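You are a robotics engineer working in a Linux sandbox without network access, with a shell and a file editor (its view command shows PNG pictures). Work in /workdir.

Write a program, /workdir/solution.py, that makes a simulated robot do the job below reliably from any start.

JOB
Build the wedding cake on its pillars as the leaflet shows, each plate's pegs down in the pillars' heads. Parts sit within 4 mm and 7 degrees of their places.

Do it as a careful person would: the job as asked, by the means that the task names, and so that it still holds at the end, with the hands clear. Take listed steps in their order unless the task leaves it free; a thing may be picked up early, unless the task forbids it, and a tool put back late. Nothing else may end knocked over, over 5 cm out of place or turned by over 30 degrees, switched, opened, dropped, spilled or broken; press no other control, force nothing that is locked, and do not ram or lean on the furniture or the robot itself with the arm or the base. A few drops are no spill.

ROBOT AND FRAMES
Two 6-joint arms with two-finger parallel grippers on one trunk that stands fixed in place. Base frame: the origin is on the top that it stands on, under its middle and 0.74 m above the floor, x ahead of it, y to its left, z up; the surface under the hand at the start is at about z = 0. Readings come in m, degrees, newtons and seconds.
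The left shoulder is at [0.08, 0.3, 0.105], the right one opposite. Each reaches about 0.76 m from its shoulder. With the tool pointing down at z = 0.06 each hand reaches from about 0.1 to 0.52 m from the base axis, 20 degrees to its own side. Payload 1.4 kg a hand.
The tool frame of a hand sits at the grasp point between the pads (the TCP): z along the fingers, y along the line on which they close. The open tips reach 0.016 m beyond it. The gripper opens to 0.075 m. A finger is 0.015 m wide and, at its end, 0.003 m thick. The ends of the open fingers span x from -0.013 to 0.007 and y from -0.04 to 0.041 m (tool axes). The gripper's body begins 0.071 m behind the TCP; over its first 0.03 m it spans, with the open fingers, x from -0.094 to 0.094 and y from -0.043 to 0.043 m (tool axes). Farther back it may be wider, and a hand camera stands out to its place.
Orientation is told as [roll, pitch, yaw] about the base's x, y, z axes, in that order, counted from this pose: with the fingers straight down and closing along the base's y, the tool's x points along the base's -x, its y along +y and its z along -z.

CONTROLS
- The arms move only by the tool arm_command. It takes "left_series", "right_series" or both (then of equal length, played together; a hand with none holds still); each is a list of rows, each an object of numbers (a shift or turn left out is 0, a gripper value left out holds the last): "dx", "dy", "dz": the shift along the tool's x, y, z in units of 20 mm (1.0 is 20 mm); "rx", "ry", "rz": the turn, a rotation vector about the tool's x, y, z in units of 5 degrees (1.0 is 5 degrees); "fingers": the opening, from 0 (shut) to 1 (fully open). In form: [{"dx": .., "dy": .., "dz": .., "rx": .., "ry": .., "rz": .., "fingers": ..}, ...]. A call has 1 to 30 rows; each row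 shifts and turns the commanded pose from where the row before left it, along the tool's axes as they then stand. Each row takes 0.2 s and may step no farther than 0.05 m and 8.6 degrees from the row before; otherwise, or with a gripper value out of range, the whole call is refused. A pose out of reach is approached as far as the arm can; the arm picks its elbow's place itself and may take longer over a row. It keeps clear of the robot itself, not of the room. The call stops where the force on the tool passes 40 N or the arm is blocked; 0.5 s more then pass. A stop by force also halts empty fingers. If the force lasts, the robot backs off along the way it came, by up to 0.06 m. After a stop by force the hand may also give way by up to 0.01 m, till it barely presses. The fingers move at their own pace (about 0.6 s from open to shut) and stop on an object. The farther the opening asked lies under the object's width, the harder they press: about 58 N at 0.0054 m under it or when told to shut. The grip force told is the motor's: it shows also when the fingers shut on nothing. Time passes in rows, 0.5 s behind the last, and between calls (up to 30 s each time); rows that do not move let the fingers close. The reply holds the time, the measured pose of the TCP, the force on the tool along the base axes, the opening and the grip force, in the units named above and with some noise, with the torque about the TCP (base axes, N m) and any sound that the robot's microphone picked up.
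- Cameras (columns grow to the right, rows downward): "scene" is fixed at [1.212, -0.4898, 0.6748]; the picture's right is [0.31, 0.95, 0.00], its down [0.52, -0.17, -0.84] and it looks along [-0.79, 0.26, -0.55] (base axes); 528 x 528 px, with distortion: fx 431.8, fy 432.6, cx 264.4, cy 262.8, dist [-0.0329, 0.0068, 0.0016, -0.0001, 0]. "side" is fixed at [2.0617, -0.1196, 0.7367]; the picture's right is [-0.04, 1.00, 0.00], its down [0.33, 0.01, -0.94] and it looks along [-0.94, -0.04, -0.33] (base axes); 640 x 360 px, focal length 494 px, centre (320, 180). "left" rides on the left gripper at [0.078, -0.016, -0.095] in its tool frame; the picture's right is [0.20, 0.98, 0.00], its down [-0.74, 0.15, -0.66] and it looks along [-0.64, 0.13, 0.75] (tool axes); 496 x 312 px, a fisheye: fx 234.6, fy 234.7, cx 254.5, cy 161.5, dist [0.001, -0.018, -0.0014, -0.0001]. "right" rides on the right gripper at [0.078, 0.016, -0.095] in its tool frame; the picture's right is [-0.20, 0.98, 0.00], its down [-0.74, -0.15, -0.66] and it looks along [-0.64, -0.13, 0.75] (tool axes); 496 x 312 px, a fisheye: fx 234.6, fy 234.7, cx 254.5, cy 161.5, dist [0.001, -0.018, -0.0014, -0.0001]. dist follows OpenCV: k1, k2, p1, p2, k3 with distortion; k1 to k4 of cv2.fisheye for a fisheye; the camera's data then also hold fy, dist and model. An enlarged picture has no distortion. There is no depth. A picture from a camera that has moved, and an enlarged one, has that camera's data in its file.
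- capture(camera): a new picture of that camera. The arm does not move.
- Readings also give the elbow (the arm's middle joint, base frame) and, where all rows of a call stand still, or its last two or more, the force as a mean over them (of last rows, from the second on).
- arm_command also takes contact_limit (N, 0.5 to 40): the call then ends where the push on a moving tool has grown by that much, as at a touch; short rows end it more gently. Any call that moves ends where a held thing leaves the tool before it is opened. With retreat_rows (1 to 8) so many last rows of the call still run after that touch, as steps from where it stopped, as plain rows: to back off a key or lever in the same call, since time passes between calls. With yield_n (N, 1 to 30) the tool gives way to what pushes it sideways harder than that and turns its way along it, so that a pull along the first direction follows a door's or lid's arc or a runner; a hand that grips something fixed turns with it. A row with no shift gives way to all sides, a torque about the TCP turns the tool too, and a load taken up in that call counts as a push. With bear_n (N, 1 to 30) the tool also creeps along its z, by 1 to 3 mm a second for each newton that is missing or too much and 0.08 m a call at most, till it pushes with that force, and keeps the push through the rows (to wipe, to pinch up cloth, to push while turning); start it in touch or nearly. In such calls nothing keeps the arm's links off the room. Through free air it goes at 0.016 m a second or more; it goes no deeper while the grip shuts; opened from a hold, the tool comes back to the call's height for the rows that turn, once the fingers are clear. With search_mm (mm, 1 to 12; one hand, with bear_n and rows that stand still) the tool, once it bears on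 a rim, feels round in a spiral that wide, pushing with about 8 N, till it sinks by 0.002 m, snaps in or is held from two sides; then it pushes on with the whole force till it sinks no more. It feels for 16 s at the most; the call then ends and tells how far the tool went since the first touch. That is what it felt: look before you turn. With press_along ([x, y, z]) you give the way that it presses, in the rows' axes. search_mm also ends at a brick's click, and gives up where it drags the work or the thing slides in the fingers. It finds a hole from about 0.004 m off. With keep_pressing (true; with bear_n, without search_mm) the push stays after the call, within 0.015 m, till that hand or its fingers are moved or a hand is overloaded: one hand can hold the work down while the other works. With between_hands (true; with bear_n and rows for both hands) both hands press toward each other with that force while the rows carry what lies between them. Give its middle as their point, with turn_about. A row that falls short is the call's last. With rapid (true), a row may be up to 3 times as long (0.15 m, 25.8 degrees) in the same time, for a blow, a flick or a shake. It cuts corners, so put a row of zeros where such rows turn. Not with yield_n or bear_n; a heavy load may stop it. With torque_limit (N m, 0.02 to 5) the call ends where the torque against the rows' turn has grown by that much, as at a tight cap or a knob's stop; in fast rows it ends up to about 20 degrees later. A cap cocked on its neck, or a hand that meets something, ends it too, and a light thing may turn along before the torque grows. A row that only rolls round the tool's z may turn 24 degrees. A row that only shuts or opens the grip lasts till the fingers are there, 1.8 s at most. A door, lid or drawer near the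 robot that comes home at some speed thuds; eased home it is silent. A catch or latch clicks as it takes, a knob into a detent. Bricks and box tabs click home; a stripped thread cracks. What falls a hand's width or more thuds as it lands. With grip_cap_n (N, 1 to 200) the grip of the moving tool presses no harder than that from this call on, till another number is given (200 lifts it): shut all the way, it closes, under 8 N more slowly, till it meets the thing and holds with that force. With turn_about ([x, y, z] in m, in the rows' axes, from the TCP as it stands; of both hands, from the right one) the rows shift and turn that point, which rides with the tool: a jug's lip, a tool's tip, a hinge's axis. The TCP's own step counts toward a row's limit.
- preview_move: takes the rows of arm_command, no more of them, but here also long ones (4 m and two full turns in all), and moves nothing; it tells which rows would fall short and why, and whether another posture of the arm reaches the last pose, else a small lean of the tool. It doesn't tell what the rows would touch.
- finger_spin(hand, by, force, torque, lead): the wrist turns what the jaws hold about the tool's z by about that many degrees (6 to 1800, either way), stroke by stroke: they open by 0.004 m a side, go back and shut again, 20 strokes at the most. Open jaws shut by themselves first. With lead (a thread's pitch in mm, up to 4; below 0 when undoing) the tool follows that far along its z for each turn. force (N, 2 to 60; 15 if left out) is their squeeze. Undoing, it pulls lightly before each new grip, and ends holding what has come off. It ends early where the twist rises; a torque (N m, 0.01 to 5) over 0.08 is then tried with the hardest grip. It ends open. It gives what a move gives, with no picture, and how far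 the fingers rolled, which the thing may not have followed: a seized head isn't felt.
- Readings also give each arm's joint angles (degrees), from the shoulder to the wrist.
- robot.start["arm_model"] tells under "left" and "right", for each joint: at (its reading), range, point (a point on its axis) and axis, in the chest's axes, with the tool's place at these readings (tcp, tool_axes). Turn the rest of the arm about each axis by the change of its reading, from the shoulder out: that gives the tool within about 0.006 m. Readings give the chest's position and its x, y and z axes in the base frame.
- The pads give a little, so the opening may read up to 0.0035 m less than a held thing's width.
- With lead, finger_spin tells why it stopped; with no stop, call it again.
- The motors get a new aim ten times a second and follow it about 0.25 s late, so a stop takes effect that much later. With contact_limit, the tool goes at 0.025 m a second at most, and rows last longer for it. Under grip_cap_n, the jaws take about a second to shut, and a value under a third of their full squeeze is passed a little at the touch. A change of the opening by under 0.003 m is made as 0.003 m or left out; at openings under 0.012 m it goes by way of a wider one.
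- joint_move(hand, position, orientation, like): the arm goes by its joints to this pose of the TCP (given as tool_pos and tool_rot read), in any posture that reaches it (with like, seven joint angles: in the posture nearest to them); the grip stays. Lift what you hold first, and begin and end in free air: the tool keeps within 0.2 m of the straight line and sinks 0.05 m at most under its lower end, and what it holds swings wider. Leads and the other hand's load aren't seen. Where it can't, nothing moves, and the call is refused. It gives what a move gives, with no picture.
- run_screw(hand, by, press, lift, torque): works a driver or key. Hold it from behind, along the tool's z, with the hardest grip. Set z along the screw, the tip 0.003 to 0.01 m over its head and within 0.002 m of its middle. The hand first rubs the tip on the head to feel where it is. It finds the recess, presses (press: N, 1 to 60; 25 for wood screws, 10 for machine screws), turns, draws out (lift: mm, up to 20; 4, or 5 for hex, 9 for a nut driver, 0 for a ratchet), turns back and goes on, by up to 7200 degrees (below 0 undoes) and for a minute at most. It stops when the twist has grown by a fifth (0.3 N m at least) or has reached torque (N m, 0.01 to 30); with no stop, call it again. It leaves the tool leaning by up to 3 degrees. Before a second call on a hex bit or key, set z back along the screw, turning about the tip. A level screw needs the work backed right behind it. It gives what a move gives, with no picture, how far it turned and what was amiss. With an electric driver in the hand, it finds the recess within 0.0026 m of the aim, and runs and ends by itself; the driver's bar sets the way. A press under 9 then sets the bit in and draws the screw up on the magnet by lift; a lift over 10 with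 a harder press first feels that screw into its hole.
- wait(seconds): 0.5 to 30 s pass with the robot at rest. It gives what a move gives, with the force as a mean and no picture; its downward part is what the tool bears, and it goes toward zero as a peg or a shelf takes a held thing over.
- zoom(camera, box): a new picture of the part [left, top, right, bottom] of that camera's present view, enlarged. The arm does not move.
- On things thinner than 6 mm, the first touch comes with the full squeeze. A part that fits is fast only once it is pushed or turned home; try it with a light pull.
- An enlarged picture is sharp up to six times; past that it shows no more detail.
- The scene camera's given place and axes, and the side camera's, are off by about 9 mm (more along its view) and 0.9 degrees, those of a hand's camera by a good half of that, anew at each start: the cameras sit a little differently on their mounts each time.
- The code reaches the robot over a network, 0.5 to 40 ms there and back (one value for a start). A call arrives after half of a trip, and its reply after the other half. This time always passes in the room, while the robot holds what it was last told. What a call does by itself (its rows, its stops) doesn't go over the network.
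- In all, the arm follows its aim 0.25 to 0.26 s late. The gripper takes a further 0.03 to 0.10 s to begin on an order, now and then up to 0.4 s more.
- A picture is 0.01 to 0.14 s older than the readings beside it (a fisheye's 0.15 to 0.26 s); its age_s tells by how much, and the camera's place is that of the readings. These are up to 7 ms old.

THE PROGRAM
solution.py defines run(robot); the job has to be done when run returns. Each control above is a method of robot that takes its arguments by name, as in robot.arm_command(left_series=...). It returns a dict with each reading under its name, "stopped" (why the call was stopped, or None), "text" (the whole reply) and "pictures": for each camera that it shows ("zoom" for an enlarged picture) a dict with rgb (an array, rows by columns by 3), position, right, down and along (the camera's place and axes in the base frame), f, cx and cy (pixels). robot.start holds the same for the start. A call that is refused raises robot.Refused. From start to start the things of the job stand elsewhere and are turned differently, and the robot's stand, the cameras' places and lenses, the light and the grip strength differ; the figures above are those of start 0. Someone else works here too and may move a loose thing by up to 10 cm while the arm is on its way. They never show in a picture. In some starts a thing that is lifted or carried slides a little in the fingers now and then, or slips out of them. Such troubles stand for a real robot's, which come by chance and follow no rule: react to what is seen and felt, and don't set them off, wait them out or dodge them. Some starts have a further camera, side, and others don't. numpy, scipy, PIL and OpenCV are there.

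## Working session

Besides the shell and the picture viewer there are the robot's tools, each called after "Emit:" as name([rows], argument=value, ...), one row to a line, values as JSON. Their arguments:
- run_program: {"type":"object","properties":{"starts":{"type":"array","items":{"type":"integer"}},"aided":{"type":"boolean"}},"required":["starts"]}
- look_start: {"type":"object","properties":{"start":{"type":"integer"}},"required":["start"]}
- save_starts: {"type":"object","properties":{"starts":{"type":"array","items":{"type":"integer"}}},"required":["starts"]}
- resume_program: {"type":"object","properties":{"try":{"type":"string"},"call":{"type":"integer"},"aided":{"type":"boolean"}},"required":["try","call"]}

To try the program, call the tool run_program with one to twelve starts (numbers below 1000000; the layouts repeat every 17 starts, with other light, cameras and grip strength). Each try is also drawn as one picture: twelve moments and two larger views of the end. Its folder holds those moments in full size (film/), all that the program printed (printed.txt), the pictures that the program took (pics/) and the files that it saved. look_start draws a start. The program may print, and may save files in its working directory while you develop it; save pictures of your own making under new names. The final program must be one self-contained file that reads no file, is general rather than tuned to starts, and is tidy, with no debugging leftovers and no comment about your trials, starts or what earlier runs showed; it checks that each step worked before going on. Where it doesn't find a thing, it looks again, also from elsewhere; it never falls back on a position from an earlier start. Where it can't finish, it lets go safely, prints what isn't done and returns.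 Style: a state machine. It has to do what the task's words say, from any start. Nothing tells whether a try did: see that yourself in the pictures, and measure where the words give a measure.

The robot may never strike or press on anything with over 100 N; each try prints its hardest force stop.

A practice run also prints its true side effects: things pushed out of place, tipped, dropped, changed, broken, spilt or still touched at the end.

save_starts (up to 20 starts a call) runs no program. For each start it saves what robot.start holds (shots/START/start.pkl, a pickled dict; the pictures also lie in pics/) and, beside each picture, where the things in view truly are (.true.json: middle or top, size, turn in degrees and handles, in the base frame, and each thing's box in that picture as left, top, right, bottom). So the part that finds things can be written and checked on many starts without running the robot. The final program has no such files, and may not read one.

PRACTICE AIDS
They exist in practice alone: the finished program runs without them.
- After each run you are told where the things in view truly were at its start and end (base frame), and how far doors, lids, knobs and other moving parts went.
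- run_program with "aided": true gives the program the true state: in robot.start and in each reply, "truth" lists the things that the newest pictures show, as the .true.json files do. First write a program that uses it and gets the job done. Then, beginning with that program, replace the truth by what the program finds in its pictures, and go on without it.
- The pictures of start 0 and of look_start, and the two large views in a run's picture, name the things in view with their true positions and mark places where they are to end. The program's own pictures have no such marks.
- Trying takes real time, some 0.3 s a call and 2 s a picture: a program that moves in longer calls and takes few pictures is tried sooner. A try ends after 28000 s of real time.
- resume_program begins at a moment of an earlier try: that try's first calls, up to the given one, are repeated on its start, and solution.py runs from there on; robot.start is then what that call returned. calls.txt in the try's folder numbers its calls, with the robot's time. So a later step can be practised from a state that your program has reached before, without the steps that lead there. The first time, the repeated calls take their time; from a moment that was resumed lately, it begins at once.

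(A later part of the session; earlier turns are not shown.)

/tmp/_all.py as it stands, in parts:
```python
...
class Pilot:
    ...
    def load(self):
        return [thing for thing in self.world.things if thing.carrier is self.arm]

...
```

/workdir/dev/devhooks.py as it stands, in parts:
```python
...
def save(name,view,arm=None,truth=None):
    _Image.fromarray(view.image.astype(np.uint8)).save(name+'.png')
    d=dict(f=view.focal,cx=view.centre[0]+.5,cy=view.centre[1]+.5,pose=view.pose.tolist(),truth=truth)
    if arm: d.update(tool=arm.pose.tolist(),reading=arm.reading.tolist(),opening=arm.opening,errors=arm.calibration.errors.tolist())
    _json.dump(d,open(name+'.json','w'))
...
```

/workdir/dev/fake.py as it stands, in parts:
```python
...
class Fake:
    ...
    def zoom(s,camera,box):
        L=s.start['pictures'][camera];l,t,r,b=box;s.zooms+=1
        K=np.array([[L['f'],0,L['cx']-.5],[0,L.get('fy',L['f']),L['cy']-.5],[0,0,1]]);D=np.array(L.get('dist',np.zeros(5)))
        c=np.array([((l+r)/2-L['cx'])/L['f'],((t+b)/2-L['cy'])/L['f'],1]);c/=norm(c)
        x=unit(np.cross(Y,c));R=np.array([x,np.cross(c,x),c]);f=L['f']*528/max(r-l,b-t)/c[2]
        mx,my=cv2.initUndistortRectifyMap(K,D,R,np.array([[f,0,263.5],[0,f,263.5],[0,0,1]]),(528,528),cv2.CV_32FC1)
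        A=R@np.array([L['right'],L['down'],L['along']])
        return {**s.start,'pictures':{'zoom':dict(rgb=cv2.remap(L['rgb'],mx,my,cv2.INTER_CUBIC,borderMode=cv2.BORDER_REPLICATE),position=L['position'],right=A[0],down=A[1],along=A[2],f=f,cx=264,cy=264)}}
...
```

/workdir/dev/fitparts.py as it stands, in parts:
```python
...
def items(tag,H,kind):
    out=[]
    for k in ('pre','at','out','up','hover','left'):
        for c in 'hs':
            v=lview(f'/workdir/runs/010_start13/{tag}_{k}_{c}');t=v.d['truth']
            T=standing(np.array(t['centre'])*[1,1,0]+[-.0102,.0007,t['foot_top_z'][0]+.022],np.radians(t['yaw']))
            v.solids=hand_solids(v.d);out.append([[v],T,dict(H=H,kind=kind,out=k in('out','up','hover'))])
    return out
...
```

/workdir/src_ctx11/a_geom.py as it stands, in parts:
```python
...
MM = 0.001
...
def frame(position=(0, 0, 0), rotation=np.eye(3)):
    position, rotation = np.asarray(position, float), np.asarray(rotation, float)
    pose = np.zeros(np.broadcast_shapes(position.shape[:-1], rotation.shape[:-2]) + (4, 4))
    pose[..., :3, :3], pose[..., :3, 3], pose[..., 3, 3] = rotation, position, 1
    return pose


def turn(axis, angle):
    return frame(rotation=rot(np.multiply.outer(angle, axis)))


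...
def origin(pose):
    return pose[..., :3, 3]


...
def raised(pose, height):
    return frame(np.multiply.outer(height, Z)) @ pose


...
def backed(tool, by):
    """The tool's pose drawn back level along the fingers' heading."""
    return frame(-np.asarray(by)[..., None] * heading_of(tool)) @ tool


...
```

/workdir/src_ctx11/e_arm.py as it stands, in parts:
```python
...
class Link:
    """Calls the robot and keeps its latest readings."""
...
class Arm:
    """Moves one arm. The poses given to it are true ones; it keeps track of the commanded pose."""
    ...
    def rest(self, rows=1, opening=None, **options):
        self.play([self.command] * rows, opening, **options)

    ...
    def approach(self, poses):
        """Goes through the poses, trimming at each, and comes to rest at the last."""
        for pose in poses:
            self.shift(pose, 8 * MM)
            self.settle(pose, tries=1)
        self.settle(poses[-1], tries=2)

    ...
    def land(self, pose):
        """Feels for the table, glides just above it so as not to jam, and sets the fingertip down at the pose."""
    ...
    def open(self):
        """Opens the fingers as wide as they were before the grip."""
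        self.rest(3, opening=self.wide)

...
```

Emit:
resume_program(try="027_start1017", call=421, aided=true)

```text
start 1017: the program ran to its end; ended at 529 s after 8 calls; force stops 0; side effects: cake middle on the floor; picture: runs/028_start1017/film.png
truly, at the start (base frame, m): bottom cake tier middle [0.374, -0.116, 0.036], turned 144.0 degrees; middle cake tier middle [0.616, -0.281, 0.034], turned 131.0 degrees; top cake tier middle [0.456, -0.402, 0.031], turned 123.0 degrees; tall cake pillar middle [0.265, 0.059, 0.048], turned -44.0 degrees; tall cake pillar middle [0.222, 0.1, 0.048], turned -44.0 degrees; tall cake pillar middle [0.178, 0.142, 0.048], turned -44.0 degrees; short cake pillar middle [0.307, 0.102, 0.04], turned -44.0 degrees; short cake pillar middle [0.263, 0.144, 0.04], turned -44.0 degrees; short cake pillar middle [0.22, 0.185, 0.04], turned -44.0 degrees; rose posy middle [0.185, 0.021, 0.04], turned -27.0 degrees; heart topper middle [0.105, 0.061, 0.048], turned 153.0 degrees; pillar block middle [0.242, 0.122, 0.016], turned 136.0 degrees; leaflet middle [0.297, -0.611, 0.133], turned 131.0 degrees; trimmings block middle [0.145, 0.041, 0.016], turned 153.0 degrees
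truly, at the end (base frame, m): bottom cake tier middle [0.374, -0.116, 0.036], turned 144.0 degrees; middle cake tier middle [0.587, 0.105, -0.706], turned 130.0 degrees; top cake tier middle [0.581, -0.435, 0.031], turned 124.0 degrees; tall cake pillar middle [0.429, -0.122, 0.089], turned -89.0 degrees; tall cake pillar middle [0.341, -0.16, 0.089], turned -86.0 degrees; tall cake pillar middle [0.352, -0.066, 0.089], turned -78.0 degrees; short cake pillar middle [0.307, 0.102, 0.04], turned -44.0 degrees; short cake pillar middle [0.263, 0.144, 0.04], turned -44.0 degrees; short cake pillar middle [0.22, 0.185, 0.04], turned -44.0 degrees; rose posy middle [0.374, -0.115, 0.081], turned -13.0 degrees; heart topper middle [0.105, 0.061, 0.048], turned 153.0 degrees; leaflet middle [0.297, -0.611, 0.133], turned 131.0 degrees; pillar block middle [0.242, 0.122, 0.016], turned 136.0 degrees
start 525.3 [0.5487, -0.3253, 0.0082] [58.8, -0.9, -77.4] 0.0 [-2.2, 0.1, 1.1] None []
    {'name': 'middle cake tier', 'centre': [0.587, 0.105, -0.706], 'size': [0.172, 0.172, 0.067], 'yaw': 130.0, 'tilt': 180, 'foot_top_z': [-0.74, -0.673]}
closed 526.8 [0.5487, -0.3253, 0.0083] [58.8, -0.9, -77.4] 0.0 [-2.6, -0.2, 0.8] None []
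    {'name': 'middle cake tier', 'centre': [0.587, 0.105, -0.706], 'size': [0.172, 0.172, 0.067], 'yaw': 130.0, 'tilt': 180, 'foot_top_z': [-0.74, -0.673]}
wait 528.8 [0.5485, -0.3253, 0.0082] [58.8, -0.9, -77.4] 0.0 [0.7, -0.9, 0.0] None []
    {'name': 'middle cake tier', 'centre': [0.587, 0.105, -0.706], 'size': [0.172, 0.172, 0.067], 'yaw': 130.0, 'tilt': 180, 'foot_top_z': [-0.74, -0.673]}
```

```bash
cd /workdir; cat solution.py | head -20; cat runs/028_start1017/calls.txt | tail -14
```

```text
import numpy as np
from PIL import Image
def show(robot, r, tag):
    print(tag, r['time'], r['right_tool_pos'], r['right_tool_rot'], r['right_grip_width'], r['right_force'], r.get('stopped'), [l for l in r.get('text','').split('\n') if 'ound' in l])
def pics(robot, tag):
    r=robot.zoom(camera='scene', box=[150,230,370,450])
    Image.fromarray(r['pictures']['zoom']['rgb']).save(f'o_{tag}_scene.png')
    for t in r.get('truth',[]):
        if 'middle' in str(t.get('name','')): print('   ',t)
    r=robot.capture(camera='right')
    Image.fromarray(r['pictures']['right']['rgb']).save(f'o_{tag}_right.png')
def run(robot):
    show(robot, robot.start, 'start')
    pics(robot,'a')
    r=robot.arm_command(right_series=[{'fingers':0.0},{},{}], grip_cap_n=200); show(robot,r,'closed')
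    pics(robot,'b')
    r=robot.wait(seconds=1); show(robot,r,'wait')
    pics(robot,'c')
416 520.5 s arm_command
417 521.4 s arm_command
418 522.1 s arm_command
419 523.3 s arm_command
420 524.0 s arm_command
421 525.3 s arm_command
422 525.3 s zoom
423 525.5 s capture
424 526.8 s arm_command
425 526.9 s zoom
426 527.1 s capture
427 528.8 s wait
428 528.8 s zoom
429 529.0 s capture
```

Emit:
resume_program(try="027_start1017", call=420, aided=true)

```text
start 1017: the program ran to its end; ended at 528 s after 8 calls; force stops 0; side effects: cake middle on the floor; picture: runs/029_start1017/film.png
truly, at the start (base frame, m): bottom cake tier middle [0.374, -0.116, 0.036], turned 144.0 degrees; middle cake tier middle [0.616, -0.281, 0.034], turned 131.0 degrees; top cake tier middle [0.456, -0.402, 0.031], turned 123.0 degrees; tall cake pillar middle [0.265, 0.059, 0.048], turned -44.0 degrees; tall cake pillar middle [0.222, 0.1, 0.048], turned -44.0 degrees; tall cake pillar middle [0.178, 0.142, 0.048], turned -44.0 degrees; short cake pillar middle [0.307, 0.102, 0.04], turned -44.0 degrees; short cake pillar middle [0.263, 0.144, 0.04], turned -44.0 degrees; short cake pillar middle [0.22, 0.185, 0.04], turned -44.0 degrees; rose posy middle [0.185, 0.021, 0.04], turned -27.0 degrees; heart topper middle [0.105, 0.061, 0.048], turned 153.0 degrees; pillar block middle [0.242, 0.122, 0.016], turned 136.0 degrees; leaflet middle [0.297, -0.611, 0.133], turned 131.0 degrees; trimmings block middle [0.145, 0.041, 0.016], turned 153.0 degrees
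truly, at the end (base frame, m): bottom cake tier middle [0.374, -0.116, 0.036], turned 144.0 degrees; middle cake tier middle [0.587, 0.105, -0.706], turned 130.0 degrees; top cake tier middle [0.581, -0.435, 0.031], turned 124.0 degrees; tall cake pillar middle [0.429, -0.122, 0.089], turned -89.0 degrees; tall cake pillar middle [0.341, -0.16, 0.089], turned -86.0 degrees; tall cake pillar middle [0.352, -0.066, 0.089], turned -78.0 degrees; short cake pillar middle [0.307, 0.102, 0.04], turned -44.0 degrees; short cake pillar middle [0.263, 0.144, 0.04], turned -44.0 degrees; short cake pillar middle [0.22, 0.185, 0.04], turned -44.0 degrees; rose posy middle [0.374, -0.115, 0.081], turned -13.0 degrees; heart topper middle [0.105, 0.061, 0.048], turned 153.0 degrees; leaflet middle [0.297, -0.611, 0.133], turned 131.0 degrees; pillar block middle [0.242, 0.122, 0.016], turned 136.0 degrees
start 524.0 [0.5509, -0.3253, 0.0118] [59.3, -0.9, -77.0] 0.018 [-0.5, -1.5, 2.2] None []
    {'name': 'middle cake tier', 'centre': [0.587, 0.105, -0.706], 'size': [0.172, 0.172, 0.067], 'yaw': 130.0, 'tilt': 180, 'foot_top_z': [-0.74, -0.673]}
closed 525.6 [0.5491, -0.3253, 0.0083] [58.8, -0.9, -77.4] 0.0 [-2.8, -0.2, 0.9] None []
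    {'name': 'middle cake tier', 'centre': [0.587, 0.105, -0.706], 'size': [0.172, 0.172, 0.067], 'yaw': 130.0, 'tilt': 180, 'foot_top_z': [-0.74, -0.673]}
wait 527.4 [0.5491, -0.3253, 0.0084] [58.8, -0.9, -77.4] 0.0 [-2.5, 0.6, 1.1] None []
    {'name': 'middle cake tier', 'centre': [0.587, 0.105, -0.706], 'size': [0.172, 0.172, 0.067], 'yaw': 130.0, 'tilt': 180, 'foot_top_z': [-0.74, -0.673]}
```

```bash
cd /workdir; cat src/a_geom.py src/b_kin.py src/c_shapes.py src/c_things.py src/d_vision.py src/e_arm.py > solution.py; cat >> solution.py <<'E'

from PIL import Image
def run(robot):
    r=robot.capture(camera='right')
    st=dict(robot.start); 
    import pickle
    base=pickle.loads(BASE)
    class R:
        Refused=robot.Refused
        start={**base,**{k:v for k,v in st.items() if k!='pictures'}}
        def __getattr__(s,n): return getattr(robot,n)
    R.start['pictures']={'right':r['pictures']['right']}
    link=Link(R()); arm=Arm(link,'right'); arm.wide=arm.opening
    old=link.call; n=[0]
    def call(c,**a):
        r=old(c,**a); n[0]+=1
        z=robot.zoom(camera='scene', box=[150,230,370,450])
        Image.fromarray(z['pictures']['zoom']['rgb']).save(f'o_{n[0]:02d}_scene.png')
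        t=[t for t in z.get('truth',[]) if 'middle' in t['name']]
        print(n[0],r['time'],r['right_tool_pos'],r['right_tool_rot'],r['right_grip_width'],r['right_force'],r['stopped'],[(x['centre'],x['yaw'],x.get('tilt')) for x in t],[l for l in r['text'].split('\n') if 'ound' in l])
        return r
    link.call=call
    arm.rest()
    ang=Rotation.from_euler('xyz',[59.3,-0.9,-77.0],degrees=True)
    F=frame([0.5509,-0.3253,origin(arm.reading)[2]-0.030],ang.as_matrix())@turn(Y,np.pi)
    tool=backed(F,3*MM)
    arm.approach(raised(backed(tool,22*MM),np.array([12,5])*MM))
    print('land')
    arm.land(F)
    arm.rest(3,opening=0,grip_cap_n=200)
    arm.rest(3)
E
python3 - <<'E'
import pickle,glob
f=glob.glob('/workdir/shots/*/start.pkl')[0]; d=pickle.load(open(f,'rb'))
b={k:d[k] for k in ('arm_model','chest position')}
open('/workdir/solution.py','a').write('\nBASE=%r\n'%pickle.dumps(b,2))
E
python3 -c "import solution"
```

```text
(no output)
```

Emit:
resume_program(try="027_start1017", call=405, aided=true)

```text
start 1017: the program crashed; ended at 511 s after 1 calls; force stops 0; side effects: none; picture: runs/030_start1017/film.png
truly, at the start (base frame, m): bottom cake tier middle [0.374, -0.116, 0.036], turned 144.0 degrees; middle cake tier middle [0.616, -0.281, 0.034], turned 131.0 degrees; top cake tier middle [0.456, -0.402, 0.031], turned 123.0 degrees; tall cake pillar middle [0.265, 0.059, 0.048], turned -44.0 degrees; tall cake pillar middle [0.222, 0.1, 0.048], turned -44.0 degrees; tall cake pillar middle [0.178, 0.142, 0.048], turned -44.0 degrees; short cake pillar middle [0.307, 0.102, 0.04], turned -44.0 degrees; short cake pillar middle [0.263, 0.144, 0.04], turned -44.0 degrees; short cake pillar middle [0.22, 0.185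, 0.04], turned -44.0 degrees; rose posy middle [0.185, 0.021, 0.04], turned -27.0 degrees; heart topper middle [0.105, 0.061, 0.048], turned 153.0 degrees; pillar block middle [0.242, 0.122, 0.016], turned 136.0 degrees; leaflet middle [0.297, -0.611, 0.133], turned 131.0 degrees; trimmings block middle [0.145, 0.041, 0.016], turned 153.0 degrees
truly, at the end (base frame, m): bottom cake tier middle [0.374, -0.116, 0.036], turned 144.0 degrees; middle cake tier middle [0.598, -0.26, 0.022], turned 117.0 degrees; top cake tier middle [0.581, -0.435, 0.031], turned 124.0 degrees; tall cake pillar middle [0.429, -0.122, 0.089], turned -89.0 degrees; tall cake pillar middle [0.341, -0.16, 0.089], turned -86.0 degrees; tall cake pillar middle [0.352, -0.066, 0.089], turned -78.0 degrees; short cake pillar middle [0.307, 0.102, 0.04], turned -44.0 degrees; short cake pillar middle [0.263, 0.144, 0.04], turned -44.0 degrees; short cake pillar middle [0.22, 0.185, 0.04], turned -44.0 degrees; rose posy middle [0.374, -0.115, 0.081], turned -13.0 degrees; heart topper middle [0.105, 0.061, 0.048], turned 153.0 degrees; leaflet middle [0.297, -0.611, 0.133], turned 131.0 degrees; pillar block middle [0.242, 0.122, 0.016], turned 136.0 degrees
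Traceback (most recent call last):
  File "solution.py", line 1008, in run
    link=Link(R()); arm=Arm(link,'right'); arm.wide=arm.opening
                        ~~~^^^^^^^^^^^^^^
  File "solution.py", line 870, in __init__
    self.mount = inv(self.reading) @ stated_pose(start["pictures"][side])
                                     ^^^^^^^^^^^
NameError: name 'stated_pose' is not defined
```

```bash
cd /workdir; cat src/f_eyes.py | head -20; python3 - <<'E'
s=open('/workdir/solution.py').read()
s=s.replace("\nfrom PIL import Image\ndef run", open('/workdir/src/f_eyes.py').read()+"\nfrom PIL import Image\ndef run")
open('/workdir/solution.py','w').write(s)
E
python3 -c "import solution; solution.stated_pose"
```

```text
# ---------------------------------------------------------------- taking pictures

def stated_pose(picture):
    axes = Rotation.from_matrix(np.array([picture["right"], picture["down"], picture["along"]]).T)
    return frame(picture["position"], axes.as_matrix())


class Eyes:
    """Takes enlarged pictures with a hand's camera or, where no arm is given, with the scene camera."""

    def __init__(self, link, arms):
        self.link, self.arms = link, arms
        self.lenses = link.robot.start["pictures"]
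        self.scene = stated_pose(self.lenses["scene"])

    def pose(self, arm):
        return arm.calibration.camera(arm.reading @ arm.mount, arm.joints) if arm else self.scene
```

Emit:
resume_program(try="027_start1017", call=405, aided=true)

```text
start 1017: the program ran to its end; ended at 530 s after 35 calls; force stops 0; side effects: cake middle on the floor; picture: runs/031_start1017/film.png
truly, at the start (base frame, m): bottom cake tier middle [0.374, -0.116, 0.036], turned 144.0 degrees; middle cake tier middle [0.616, -0.281, 0.034], turned 131.0 degrees; top cake tier middle [0.456, -0.402, 0.031], turned 123.0 degrees; tall cake pillar middle [0.265, 0.059, 0.048], turned -44.0 degrees; tall cake pillar middle [0.222, 0.1, 0.048], turned -44.0 degrees; tall cake pillar middle [0.178, 0.142, 0.048], turned -44.0 degrees; short cake pillar middle [0.307, 0.102, 0.04], turned -44.0 degrees; short cake pillar middle [0.263, 0.144, 0.04], turned -44.0 degrees; short cake pillar middle [0.22, 0.185, 0.04], turned -44.0 degrees; rose posy middle [0.185, 0.021, 0.04], turned -27.0 degrees; heart topper middle [0.105, 0.061, 0.048], turned 153.0 degrees; pillar block middle [0.242, 0.122, 0.016], turned 136.0 degrees; leaflet middle [0.297, -0.611, 0.133], turned 131.0 degrees; trimmings block middle [0.145, 0.041, 0.016], turned 153.0 degrees
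truly, at the end (base frame, m): bottom cake tier middle [0.374, -0.116, 0.036], turned 144.0 degrees; middle cake tier middle [0.877, 0.124, -0.718], turned 122.0 degrees; top cake tier middle [0.581, -0.435, 0.031], turned 124.0 degrees; tall cake pillar middle [0.429, -0.122, 0.089], turned -89.0 degrees; tall cake pillar middle [0.341, -0.16, 0.089], turned -86.0 degrees; tall cake pillar middle [0.352, -0.066, 0.089], turned -78.0 degrees; short cake pillar middle [0.307, 0.102, 0.04], turned -44.0 degrees; short cake pillar middle [0.263, 0.144, 0.04], turned -44.0 degrees; short cake pillar middle [0.22, 0.185, 0.04], turned -44.0 degrees; rose posy middle [0.374, -0.115, 0.081], turned -13.0 degrees; heart topper middle [0.105, 0.061, 0.048], turned 153.0 degrees; leaflet middle [0.297, -0.611, 0.133], turned 131.0 degrees; pillar block middle [0.242, 0.122, 0.016], turned 136.0 degrees
1 511.6 [0.5245, -0.3302, 0.0389] [58.9, -0.8, -77.0] 0.018 [0.6, 0.8, 2.4] None [([0.598, -0.26, 0.022], 117.0, 0)] []
2 512.9 [0.5257, -0.3308, 0.0207] [59.4, -0.7, -77.0] 0.018 [-3.9, 2.0, 1.2] None [([0.598, -0.26, 0.022], 117.0, 0)] []
3 513.9 [0.5257, -0.3308, 0.0207] [59.4, -0.7, -77.0] 0.018 [-1.4, 1.3, 2.0] None [([0.598, -0.26, 0.022], 117.0, 0)] []
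4 514.8 [0.5263, -0.3297, 0.0136] [59.0, -0.9, -77.0] 0.018 [-1.9, 0.3, 2.2] None [([0.598, -0.26, 0.022], 117.0, 0)] []
5 515.8 [0.5272, -0.3313, 0.0142] [59.4, -1.1, -77.1] 0.018 [-1.5, 0.5, 0.0] None [([0.598, -0.26, 0.022], 117.0, 0)] []
6 516.7 [0.5263, -0.3309, 0.0135] [59.4, -1.1, -77.1] 0.018 [0.7, 0.2, 1.2] None [([0.598, -0.26, 0.022], 117.0, 0)] []
land
7 518.2 [0.5296, -0.3301, 0.0105] [61.1, -1.3, -76.5] 0.0177 [-5.9, -0.4, 7.8] None [([0.598, -0.26, 0.022], 117.0, 0)] []
8 519.6 [0.5265, -0.3303, 0.0136] [59.7, -0.7, -76.9] 0.018 [0.7, -0.3, -1.0] None [([0.598, -0.26, 0.022], 117.0, 0)] []
9 520.5 [0.5311, -0.3304, 0.0147] [59.6, -1.1, -76.9] 0.018 [-3.0, 0.6, 2.0] None [([0.598, -0.26, 0.022], 117.0, 0)] []
10 521.5 [0.5307, -0.3295, 0.0121] [58.9, -1.1, -77.2] 0.018 [-2.5, 0.2, 0.1] None [([0.598, -0.26, 0.022], 117.0, 0)] []
11 522.6 [0.5401, -0.3287, 0.0131] [59.5, -0.9, -77.2] 0.018 [-3.7, 0.6, 0.5] None [([0.644, -0.177, 0.044], 125.0, 5)] []
12 523.6 [0.539, -0.3275, 0.0124] [59.4, -0.9, -77.1] 0.018 [1.2, -0.9, -1.0] None [([0.921, 0.087, -0.657], 120.0, 56)] []
13 524.9 [0.5473, -0.3261, 0.0134] [59.3, -0.8, -77.0] 0.018 [-5.4, 1.3, 1.8] None [([0.877, 0.124, -0.718], 122.0, 0)] []
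14 526.3 [0.552, -0.3261, 0.0114] [59.8, -0.9, -76.8] 0.018 [-4.6, -0.2, 3.4] None [([0.877, 0.124, -0.718], 122.0, 0)] []
15 527.2 [0.5521, -0.3257, 0.0116] [60.0, -1.1, -76.9] 0.018 [1.1, -0.9, 1.8] None [([0.877, 0.124, -0.718], 122.0, 0)] []
16 528.8 [0.5505, -0.3242, 0.0091] [59.3, -0.9, -76.8] 0.0 [-3.6, -0.2, 1.3] None [([0.877, 0.124, -0.718], 122.0, 0)] []
17 530.1 [0.5506, -0.3242, 0.0091] [59.3, -0.9, -76.8] 0.0 [-2.4, 0.6, 0.4] None [([0.877, 0.124, -0.718], 122.0, 0)] []
```

```bash
cd /workdir; grep -H "Trouble" runs/0{1[5-9],2[0-7]}_*/printed.txt | cut -c1-190 | grep -v "is not to be seen\.$" | head -90; ls runs | cut -d_ -f1 | uniq -c | tail -20
```

```text
runs/017_start19/printed.txt:Trouble in PICK: the fingers did not close on the rose posy.
runs/017_start19/printed.txt:Trouble in PICK: no grip on the rose posy can be reached.
runs/017_start19/printed.txt:Trouble in PICK: no grip on the rose posy can be reached.
runs/017_start19/printed.txt:Trouble in PICK: the trimmings block has been moved.
runs/017_start19/printed.txt:Trouble in PICK: the fingers did not close on the heart topper.
runs/017_start19/printed.txt:Trouble in PICK: the fingers did not close on the heart topper.
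runs/017_start19/printed.txt:Trouble in PICK: the fingers did not close on the heart topper.
runs/017_start19/printed.txt:Trouble in CHECK: the heart topper does not sit in its place.
runs/017_start19/printed.txt:Trouble in PICK: the left arm stopped: stopped in row 4 (left hand): the held thing left the tool; the commanded pose is now the measured one.
runs/017_start20/printed.txt:Trouble in SEAT: a pose is out of the right arm's reach.
runs/017_start22/printed.txt:Trouble in HAND_OVER: the top tier is not where it was.
runs/017_start22/printed.txt:Trouble in HAND_OVER: the top tier is not where it was.
runs/017_start22/printed.txt:Trouble in SEAT: the top tier is not to be seen in the fingers.
runs/017_start22/printed.txt:Trouble in SEAT: the top tier is not to be seen in the fingers.
runs/017_start22/printed.txt:Trouble in SEAT: the top tier is not to be seen in the fingers.
runs/017_start22/printed.txt:Trouble in SEAT: the top tier is not to be seen in the fingers.
runs/017_start22/printed.txt:Trouble in SEAT: the top tier is not to be seen in the fingers.
runs/017_start22/printed.txt:Trouble in SEAT: the top tier is not to be seen in the fingers.
runs/017_start23/printed.txt:Trouble in NUDGE: the top tier has been moved.
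runs/017_start24/printed.txt:Trouble in HAND_OVER: a pose is out of the left arm's reach.
runs/017_start28/printed.txt:Trouble in SEAT: the right arm stopped: stopped in row 8 (right hand): the held thing left the tool; the commanded pose is now the measured one.
runs/018_start35/printed.txt:Trouble in CALIBRATE: the left arm stopped: stopped in row 15 (left hand): the force on the tool passed its limit at 40 N (the readings are from after the stop);
runs/018_start35/printed.txt:Trouble in SEAT: the top tier's seat cannot be reached with this grip.
runs/018_start35/printed.txt:Trouble in SEAT: the top tier's seat cannot be reached with this grip.
runs/018_start36/printed.txt:Trouble in SEAT: injected drop.
runs/018_start36/printed.txt:Trouble in SEEK: the right arm stopped: stopped in row 18 (right hand): the force on the tool passed its limit at 52 N (the readings are from after the stop); th
runs/018_start36/printed.txt:Trouble in SEEK: the right arm stopped: stopped in row 18 (right hand): the force on the tool passed its limit at 55 N (the readings are from after the stop); th
runs/018_start36/printed.txt:Trouble in SEEK: the right arm stopped: stopped in row 15 (right hand): the force on the tool passed its limit at 40 N (the readings are from after the stop); th
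runs/018_start36/printed.txt:Trouble in SEEK: the right arm stopped: stopped in row 17 (right hand): the force on the tool passed its limit at 40 N (the readings are from after the stop); th
runs/018_start37/printed.txt:Trouble in SEAT: injected drop.
runs/018_start37/printed.txt:Trouble in SEAT: injected drop.
runs/018_start38/printed.txt:Trouble in SEAT: injected drop.
runs/018_start38/printed.txt:Trouble in PICK: no grip on the tall pillar can be reached.
runs/018_start38/printed.txt:Trouble in PICK: no grip on the tall pillar can be reached.
runs/018_start38/printed.txt:Trouble in PICK: no grip on the tall pillar can be reached.
runs/018_start38/printed.txt:Trouble in PICK: no grip on the tall pillar can be reached.
runs/018_start38/printed.txt:Trouble in PICK: no grip on the tall pillar can be reached.
runs/018_start38/printed.txt:Trouble in PICK: no grip on the tall pillar can be reached.
runs/018_start38/printed.txt:Trouble in PICK: no grip on the tall pillar can be reached.
runs/018_start38/printed.txt:Trouble in PICK: no grip on the tall pillar can be reached.
runs/018_start38/printed.txt:Trouble in PICK: no grip on the tall pillar can be reached.
runs/018_start38/printed.txt:Trouble in PICK: no grip on the tall pillar can be reached.
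runs/018_start38/printed.txt:Trouble in PICK: no grip on the tall pillar can be reached.
runs/018_start39/printed.txt:Trouble in HAND_OVER: there is no place to hand the middle tier over.
runs/018_start39/printed.txt:Trouble in HAND_OVER: there is no place to hand the middle tier over.
runs/018_start39/printed.txt:Trouble in HAND_OVER: there is no place to hand the middle tier over.
runs/018_start39/printed.txt:Trouble in HAND_OVER: there is no place to hand the middle tier over.
runs/018_start39/printed.txt:Trouble in SEAT: injected drop.
runs/018_start39/printed.txt:Trouble in SEAT: injected drop.
runs/018_start40/printed.txt:Trouble in SEAT: injected set down.
runs/018_start40/printed.txt:Trouble in SET_DOWN: there is no free place on the table.
runs/018_start41/printed.txt:Trouble in HAND_OVER: injected set down.
runs/018_start41/printed.txt:Trouble in SEAT: injected set down.
runs/018_start41/printed.txt:Trouble in PICK: no grip on the heart topper can be reached.
runs/018_start41/printed.txt:Trouble in PICK: no grip on the heart topper can be reached.
runs/018_start41/printed.txt:Trouble in PICK: no grip on the heart topper can be reached.
runs/018_start41/printed.txt:Trouble in PICK: no grip on the heart topper can be reached.
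runs/018_start41/printed.txt:Trouble in PICK: no grip on the heart topper can be reached.
runs/018_start41/printed.txt:Trouble in PICK: no grip on the heart topper can be reached.
runs/018_start41/printed.txt:Trouble in PICK: no grip on the heart topper can be reached.
runs/018_start41/printed.txt:Trouble in PICK: no grip on the heart topper can be reached.
runs/018_start41/printed.txt:Trouble in PICK: no grip on the heart topper can be reached.
runs/018_start41/printed.txt:Trouble in PICK: no grip on the heart topper can be reached.
runs/018_start42/printed.txt:Trouble in SEAT: injected set down.
runs/018_start43/printed.txt:Trouble in SEAT: injected drop.
runs/018_start43/printed.txt:Trouble in SEAT: injected drop.
runs/018_start43/printed.txt:Trouble in CHECK: the heart topper does not sit in its place.
runs/018_start43/printed.txt:Trouble in CHECK: the heart topper does not sit in its place.
runs/018_start44/printed.txt:Trouble in SEAT: injected drop.
runs/018_start44/printed.txt:Trouble in PICK: the fingers did not close on the rose posy.
runs/018_start44/printed.txt:Trouble in PICK: the rose posy is not where it was.
runs/018_start44/printed.txt:Trouble in PICK: the fingers did not close on the rose posy.
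runs/018_start44/printed.txt:Trouble in PICK: the fingers did not close on the rose posy.
runs/018_start44/printed.txt:Trouble in PICK: the rose posy is not to be seen in the fingers.
runs/018_start44/printed.txt:Trouble in SEAT: the rose posy is not to be seen in the fingers.
runs/018_start44/printed.txt:Trouble in SEAT: the rose posy is not to be seen in the fingers.
runs/018_start44/printed.txt:Trouble in SEAT: the rose posy is not to be seen in the fingers.
runs/018_start44/printed.txt:Trouble in SEEK: the right arm stopped: stopped in row 21 (right hand): the arm was blocked (forearm on something outside); the commanded pose is now the measure
runs/018_start44/printed.txt:Trouble in SEEK: the right arm stopped: stopped in row 21 (right hand): the force on the tool passed its limit at 40 N (the readings are from after the stop); th
runs/018_start45/printed.txt:Trouble in SEAT: injected set down.
runs/018_start45/printed.txt:Trouble in SEEK: the right arm stopped: stopped in row 19 (right hand): the force on the tool passed its limit at 46 N (the readings are from after the stop); th
runs/018_start45/printed.txt:Trouble in SEEK: the right arm stopped: stopped in row 17 (right hand): the force on the tool passed its limit at 40 N (the readings are from after the stop); th
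runs/018_start45/printed.txt:Trouble in SEEK: the right arm stopped: stopped in row 19 (right hand): the force on the tool passed its limit at 40 N (the readings are from after the stop); th
runs/018_start45/printed.txt:Trouble in SEEK: the right arm stopped: stopped in row 18 (right hand): the force on the tool passed its limit at 54 N (the readings are from after the stop); th
runs/018_start45/printed.txt:Trouble in PICK: no grip on the rose posy can be reached.
runs/018_start45/printed.txt:Trouble in PICK: no grip on the rose posy can be reached.
runs/018_start45/printed.txt:Trouble in PICK: no grip on the rose posy can be reached.
runs/018_start45/printed.txt:Trouble in PICK: no grip on the rose posy can be reached.
runs/018_start45/printed.txt:Trouble in PICK: no grip on the rose posy can be reached.
runs/018_start45/printed.txt:Trouble in PICK: no grip on the rose posy can be reached.
      1 012
      6 013
      1 014
      6 015
      6 016
     12 017
     12 018
     12 019
      1 020
      7 021
      7 022
      3 023
     12 024
      1 025
      5 026
      9 027
      1 028
      1 029
      1 030
      1 031
```

```bash
cd /workdir; cat src/g_world.py
```

```text
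# ---------------------------------------------------------------- what is where

class Thing:
    """A thing of the job. It rests by itself or goes along with its carrier, a thing or an arm."""

    def __init__(self, kind, carrier=None, local=None):
        self.kind, self.carrier, self.local = kind, carrier, local
        self.lost_at = None

    @property
    def pose(self):
        return self.local if self.carrier is None else self.carrier.pose @ self.local

    @property
    def middle(self):
        return origin(self.pose @ frame(self.kind.middle))

    @property
    def root(self):
        return self.carrier.root if isinstance(self.carrier, Thing) else self

    @property
    def lost(self):
        return self.lost_at is not None

    def put(self, pose, carrier=None):
        self.carrier, self.local = carrier, pose if carrier is None else inv(carrier.pose) @ pose
        self.lost_at = None

    @contextlib.contextmanager
    def detached(self):
        """For a while the thing stays where it is without counting as a part of its carrier."""
        carrier, local = self.carrier, self.local
        self.put(self.pose)
        try:
            yield carrier
        finally:
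            self.carrier, self.local = carrier, local

    def lose(self):
        self.lost_at, self.carrier, self.local = self.middle, None, None

    def solids(self):
        pose = self.pose
        return [solid.moved(pose) for solid in self.kind.body]


def grounded(view, pose):
    """The pose, if it is upright, moved along the line of sight until it is on the table."""
    eye, at = origin(view.pose), origin(pose)
    return pose if toppled(pose) else standing(eye + (at - eye) * eye[2] / (eye[2] - at[2]), yaw_of(pose))


def alike(pose, other, period):
    """The pose turned about its axis by whole periods, so as to be turned most like the other."""
    askew = yaw_of(other) - yaw_of(pose)
    return pose @ turn(Z, askew - wrap(askew, period))


def best_of(matches):
    """Goes through pairs of a view and a fit until a fit is good; gives the best pair."""
    best = None, Fit(None, None, 0, 0, 0)
    for view, found in matches:
        if best[0] is None or found.merit > best[1].merit:
            best = view, found
        if found.merit > 0.72:
            break
    return best


FIRM = [0.005, 0.005, 0.1, 0.01, 0.01, 0.002]       # how far a fit may stray: for a thing that stands,
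UPRIGHT = [0.01, 0.01, 0.1, 0.01, 0.01, 0.005]      # ... as a hand's camera sees it,
SEATED = [0.03, 0.03, 0.05, 0.003, 0.003, 0.003]    # for one that should sit in its place,
LOOSE = [0.05, 0.05, 0.1, 0.02, 0.02, 0.02]         # where its level is in doubt,
FALLEN = [0.2, 0.2, 0.2, 0.006, 0.006, 0.006]       # and where it may lie in any way


class World:
    """Keeps the poses of all things and finds them in pictures."""

    TABLE = slab([-2, -2, -1], [2, 2, 0])
    MAST = post(50 * MM, 0, 1)
    OVERVIEW = np.array([0.4, -0.22, 0.08]), 0.4
    AREA = grid(np.arange(0.1, 0.8, 0.2), np.arange(-0.7, 0.3, 0.2), [0]).T

    def __init__(self, eyes):
        self.eyes = eyes
        self.leaflet = Thing(LEAFLET)
        self.tiers = [Thing(kind) for kind in (BOTTOM, MIDDLE, TOP)]
        self.blocks = [Thing(kind) for kind in (PILLAR_BLOCK, TRIMMINGS_BLOCK)]
        self.parts = [Thing(kind, block, frame(at)) for block in self.blocks
                      for kind, at in zip(block.kind.parts, block.kind.sockets)]
        self.standing = [self.leaflet] + self.tiers + self.blocks
        self.things = self.standing + self.parts
        self.ground = np.zeros((0, 2))      # points that things have stood on

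    def known(self):
        return [thing for thing in self.things if thing.root.local is not None]

    def group(self, thing):
        """The thing and all that stands on it."""
        return [thing] + [member for other in self.things if other.carrier is thing for member in self.group(other)]

    def solids(self, without=()):
        return [solid for thing in self.known() if thing not in without for solid in thing.solids()]

    def stand(self, thing, pose):
        """Puts a thing on the table. Of the turns that look alike, it gets the one nearest to its
        last, or at first to that of the bottom tier, whose front is taken from the leaflet."""
        models = [other.pose for other in (thing, self.tiers[0], self.leaflet) if other.local is not None]
        yaw = yaw_of(alike(pose, [*models, pose][0], thing.kind.likeness))
        thing.put(pose if toppled(pose) else standing(origin(pose) * [1, 1, 0], yaw))
        self.ground = np.concatenate([self.ground] + [solid.rims()[:, :2] for solid in thing.solids()])

    def bases(self):
        """The tiers and blocks that a small part may come to lie on."""
        return [thing for thing in self.known() if thing in self.tiers + self.blocks and thing.root.carrier is None]

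    def free_holes(self, part):
        solids = self.solids([part])
        return [(base, socket) for base in self.bases() for socket in base.kind.sockets
                if clearance(apply(base.pose, socket[None] + 8 * MM * Z), 0, solids) > 0]

    def settle(self, part, pose, view):
        """Puts a loose part into the hole that it is seen in, or else clear of what it lies on."""
        for base, socket in self.free_holes(part):
            hole = base.pose @ frame(socket)
            if not toppled(pose) and norm(origin(pose) - origin(hole)) < 5 * MM:
                return part.put(hole @ turn(Z, yaw_of(inv(hole) @ pose)), base)
        nearer = frame(np.outer(np.arange(10) * MM, unit(origin(view.pose) - origin(pose)))) @ pose
        points = apply(nearer, np.concatenate([solid.rims() for solid in part.kind.core]))
        return part.put(nearer[(clearance(points, 0, [self.TABLE] + self.solids([part])) > 0.5 * MM).argmax()])

    def on_table(self, points, margin=0.0):
        hull = ConvexHull(self.ground).equations
        return (points[..., :2] @ hull[:, :2].T + hull[:, 2]).max((-1, -2)) < margin

    def below(self, point):
        """Where something that falls from a point would strike first."""
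        column = np.linspace(point, point * [1, 1, 0], 40)
        return column[(clearance(column[:, None], 0, [self.TABLE] + self.solids()) < 10 * MM).argmax()]

    def shape(self, thing):
        """The edges of a thing with all that stands on it."""
        def members(member, local):
            above = [members(other, local @ other.local) for other in self.things if other.carrier is member]
            return sum(above, [(member.kind, local)])

        group = members(thing, np.eye(4))

        def shape(eye):
            sketch = Sketch(eye)
            for kind, local in group:
                edges = kind.edges(origin(inv(local) @ frame(eye)))
                points, keep = apply(local, edges.points), True
                for other, place in group:
                    for solid in other.body if place is not local else ():
                        keep &= ~solid.grown(-1 * MM).moved(place).hides(points, eye)
                sketch.add(points, *(np.array(edges[1:3]) @ local[:3, :3].T), edges.colours, keep)
            return sketch.edges()
        return shape

    def screened(self, view, thing):
        """The view, with all other things set to hide this one."""
        view.solids = view.arms + [solid.grown(-1 * MM) for solid in self.solids(self.group(thing))]
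        return view

    def view(self, thing, arm, centre, radius):
        return self.screened(self.eyes.look(arm, centre, radius), thing)

    def unmoved(self, thing, view):
        """Whether a thing on the table shows in its place, or is too much hidden there to tell."""
        found = fit(self.screened(view, thing), self.shape(thing), thing.pose, FIRM, (4, 3, 2))
        off, askew = apart(grounded(view, found.pose), thing.pose)
        return found.shown <= 0.3 or found.sure() and off < 7 * MM and askew < 3 * DEG

    def doubtful(self):
        """The things on the table that the scene camera does not show where they are thought to be."""
        view = self.eyes.look(None, *self.OVERVIEW)
        return [thing for thing in self.standing if thing.carrier is None and not thing.lost
                and (thing.local is None or not self.unmoved(thing, view))]

    def measure(self, thing, arm, span, spread, poses=None, focus=None):
        """Looks for the thing within `span` of its pose, or of those given; gives the view and the fit."""
        poses = np.reshape(thing.pose if poses is None else poses, (-1, 4, 4))
        centre, radius = focus or (origin(poses[0] @ frame(thing.kind.middle)), thing.kind.reach)
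        view, shape, step = self.view(thing, arm, centre, radius + span), self.shape(thing), max(span / 12, 1 * MM)
        shifts = lattice(span, step, *(view.pose[:3, :2].T if arm else (X, Y)))
        starts = search(view, lambda at: view.visible(shape, at), poses, shifts, step, 3)
        return view, best_fit(view, shape, starts, spread)

    def best_match(self, thing, arm, span, spread, starts):
        """Measures a thing from one set of poses after another until the match is good."""
        others = [self.MAST] + self.solids(self.group(thing))

        def match(poses):
            view, found = self.measure(thing, arm, span, spread, poses)
            place = found.pose if isinstance(thing.kind, Part) else grounded(view, found.pose)
            core = thing.kind.body[0].grown(-8 * MM).moved(place)
            overlaps = clearance(np.r_[core.rims(), [origin(core.pose)]], 0, others) < -2 * MM
            return view, found._replace(support=0) if overlaps else found

        return best_of(map(match, starts))

    def find(self, thing, arm=None, near=None):
        """Searches all the table, or a part of it, for a thing that stands, or for a tier that
        may have fallen over; gives the view and the fit."""
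        kind, step = thing.kind, min(thing.kind.reach / 10, 20 * MM)
        centre, radius = self.OVERVIEW if near is None else (near, 0.1)
        view, headings = self.view(thing, arm, centre, radius + kind.reach), turn(Z, np.arange(0, 360, 15) * DEG)
        if isinstance(kind, Tier):
            fallen = thing.lost or thing.local is not None and toppled(thing.local)
            rests = [headings[:1]] + [kind.overturned[None], headings @ kind.sidelong] * bool(fallen)
            turns = np.arange(-60, 60, 4) * DEG
        else:
            rests, turns = [headings], np.add.outer((0, 180), range(-12, 13, 3)).ravel() * DEG

        def starts():
            for rest in rests:
                poses = np.concatenate([frame(at) @ rest for at in (self.AREA if near is None else [near * [1, 1, 0]])])
                for place in search(view, lambda at: view.facing(kind.outline, at), poses, lattice(0.1, step, X, Y),
                                    step, 6 // len(rests) + 1):
                    yield place @ turn(Z, turns)

        return self.best_match(thing, arm, 2 * step, LOOSE, starts())

    def hunt(self, part, arm, near):
        """Searches round a point for a part that has fallen over or into some hole; gives the view and the fit."""
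        view = self.view(part, arm, near, 0.14)
        near, step, solids = near * [1, 1, 0], 4 * MM, [self.TABLE] + self.solids()
        levels = {0} | {round(solid.rims()[:, 2].max(), 3) for base in self.bases() for solid in base.solids()}
        shifts = np.concatenate([lattice(0.12, step, X, Y) + level * Z for level in levels])
        shifts = shifts[np.abs(clearance((near + shifts)[:, None], 0, solids)) < 2 * MM]
        shifts = np.r_[[0 * Z], shifts[view.shows(near + shifts + 12 * MM * Z)]]
        holes = [base.pose @ frame(socket) for base, socket in self.free_holes(part)]
        starts = [hole @ turn(Z, np.arange(0, 180, 15) * DEG if part.kind.symmetry else 0) for hole in holes
                  if norm(origin(hole)[:2] - near[:2]) < 50 * MM]
        poses = np.concatenate(standing(near, np.arange(0, 360, 15) * DEG)[:, None] @ part.kind.rests)
        turned = np.concatenate(turn(Z, np.arange(0, 360, 6) * DEG)[:, None] @ part.kind.rests)[:, :3, :3]
        for place in search(view, lambda at: view.facing(part.kind.outline, at), poses, shifts, step, 4):
            starts.append(frame(origin(place @ frame(part.kind.middle)), turned) @ frame(-part.kind.middle))
        return self.best_match(part, arm, 2 * step, FALLEN, starts)

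    def measure_held(self, thing, arm):
        """Looks for a thing in the arm's fingers, where it may have slid or swung."""
        view, shape, tool = self.view(thing, arm, thing.middle, thing.kind.reach + 10 * MM), self.shape(thing), arm.pose
        spread = np.multiply(LOOSE, [1, 1, 1 if isinstance(thing.kind, Tier) else 0.02, 1, 1, 1])
        found = fit(view, shape, thing.pose, spread)
        if found.support < 0.6:
            poses = tool @ turn(Y, np.arange(-40, 41, 4) * DEG) @ inv(tool) @ thing.pose
            start = search(view, lambda at: view.visible(shape, at), poses,
                           lattice(15 * MM, 1.5 * MM, tool[:3, 0], tool[:3, 2]), 1.5 * MM)[0]
            found = max(found, fit(view, shape, start, spread), key=lambda each: each.support)
        return view, found

    @staticmethod
    def by_pegs(view, thing, pose):
        """Of the turns in which a tier looks the same from above, the one that suits its pegs."""
        if not isinstance(thing.kind, Tier) or thing.kind.likeness == thing.kind.symmetry:
            return pose
        turned = pose @ turn(Z, thing.kind.likeness)
        kept, other = (fit(view, thing.kind.peg_edges, each, np.multiply(SEATED, 0.2), (4, 3, 2))
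                       for each in (pose, turned))
        return turned if other.sure() and other.support > kept.support + 0.2 else pose

    def level_scene_camera(self, sightings):
        """Corrects the scene camera's pose so that the tiers seen by it stand flat on the table."""
        stated = self.eyes.scene
        seen = inv(stated) @ np.array([found.pose for found in sightings])
        weights = np.array([weight_of(found, 0.5 * MM) for found in sightings])

        def misfits(values):
            x, y, yaw = values[6:].reshape(3, -1)
            misses = untwist(inv(stated @ twist(values[:6]) @ seen) @ standing(np.c_[x, y, 0 * x], yaw))
            return np.r_[(weights @ misses[..., None]).ravel(), values[:6] / np.repeat([0.015, 0.012], 3)]

        start = np.r_[np.zeros(6), origin(stated @ seen)[:, :2].T.ravel(), yaw_of(stated @ seen)]
        self.eyes.scene = stated @ twist(least_squares(misfits, start, loss="soft_l1", x_scale=0.01).x[:6])
        return self.eyes.scene @ seen
```

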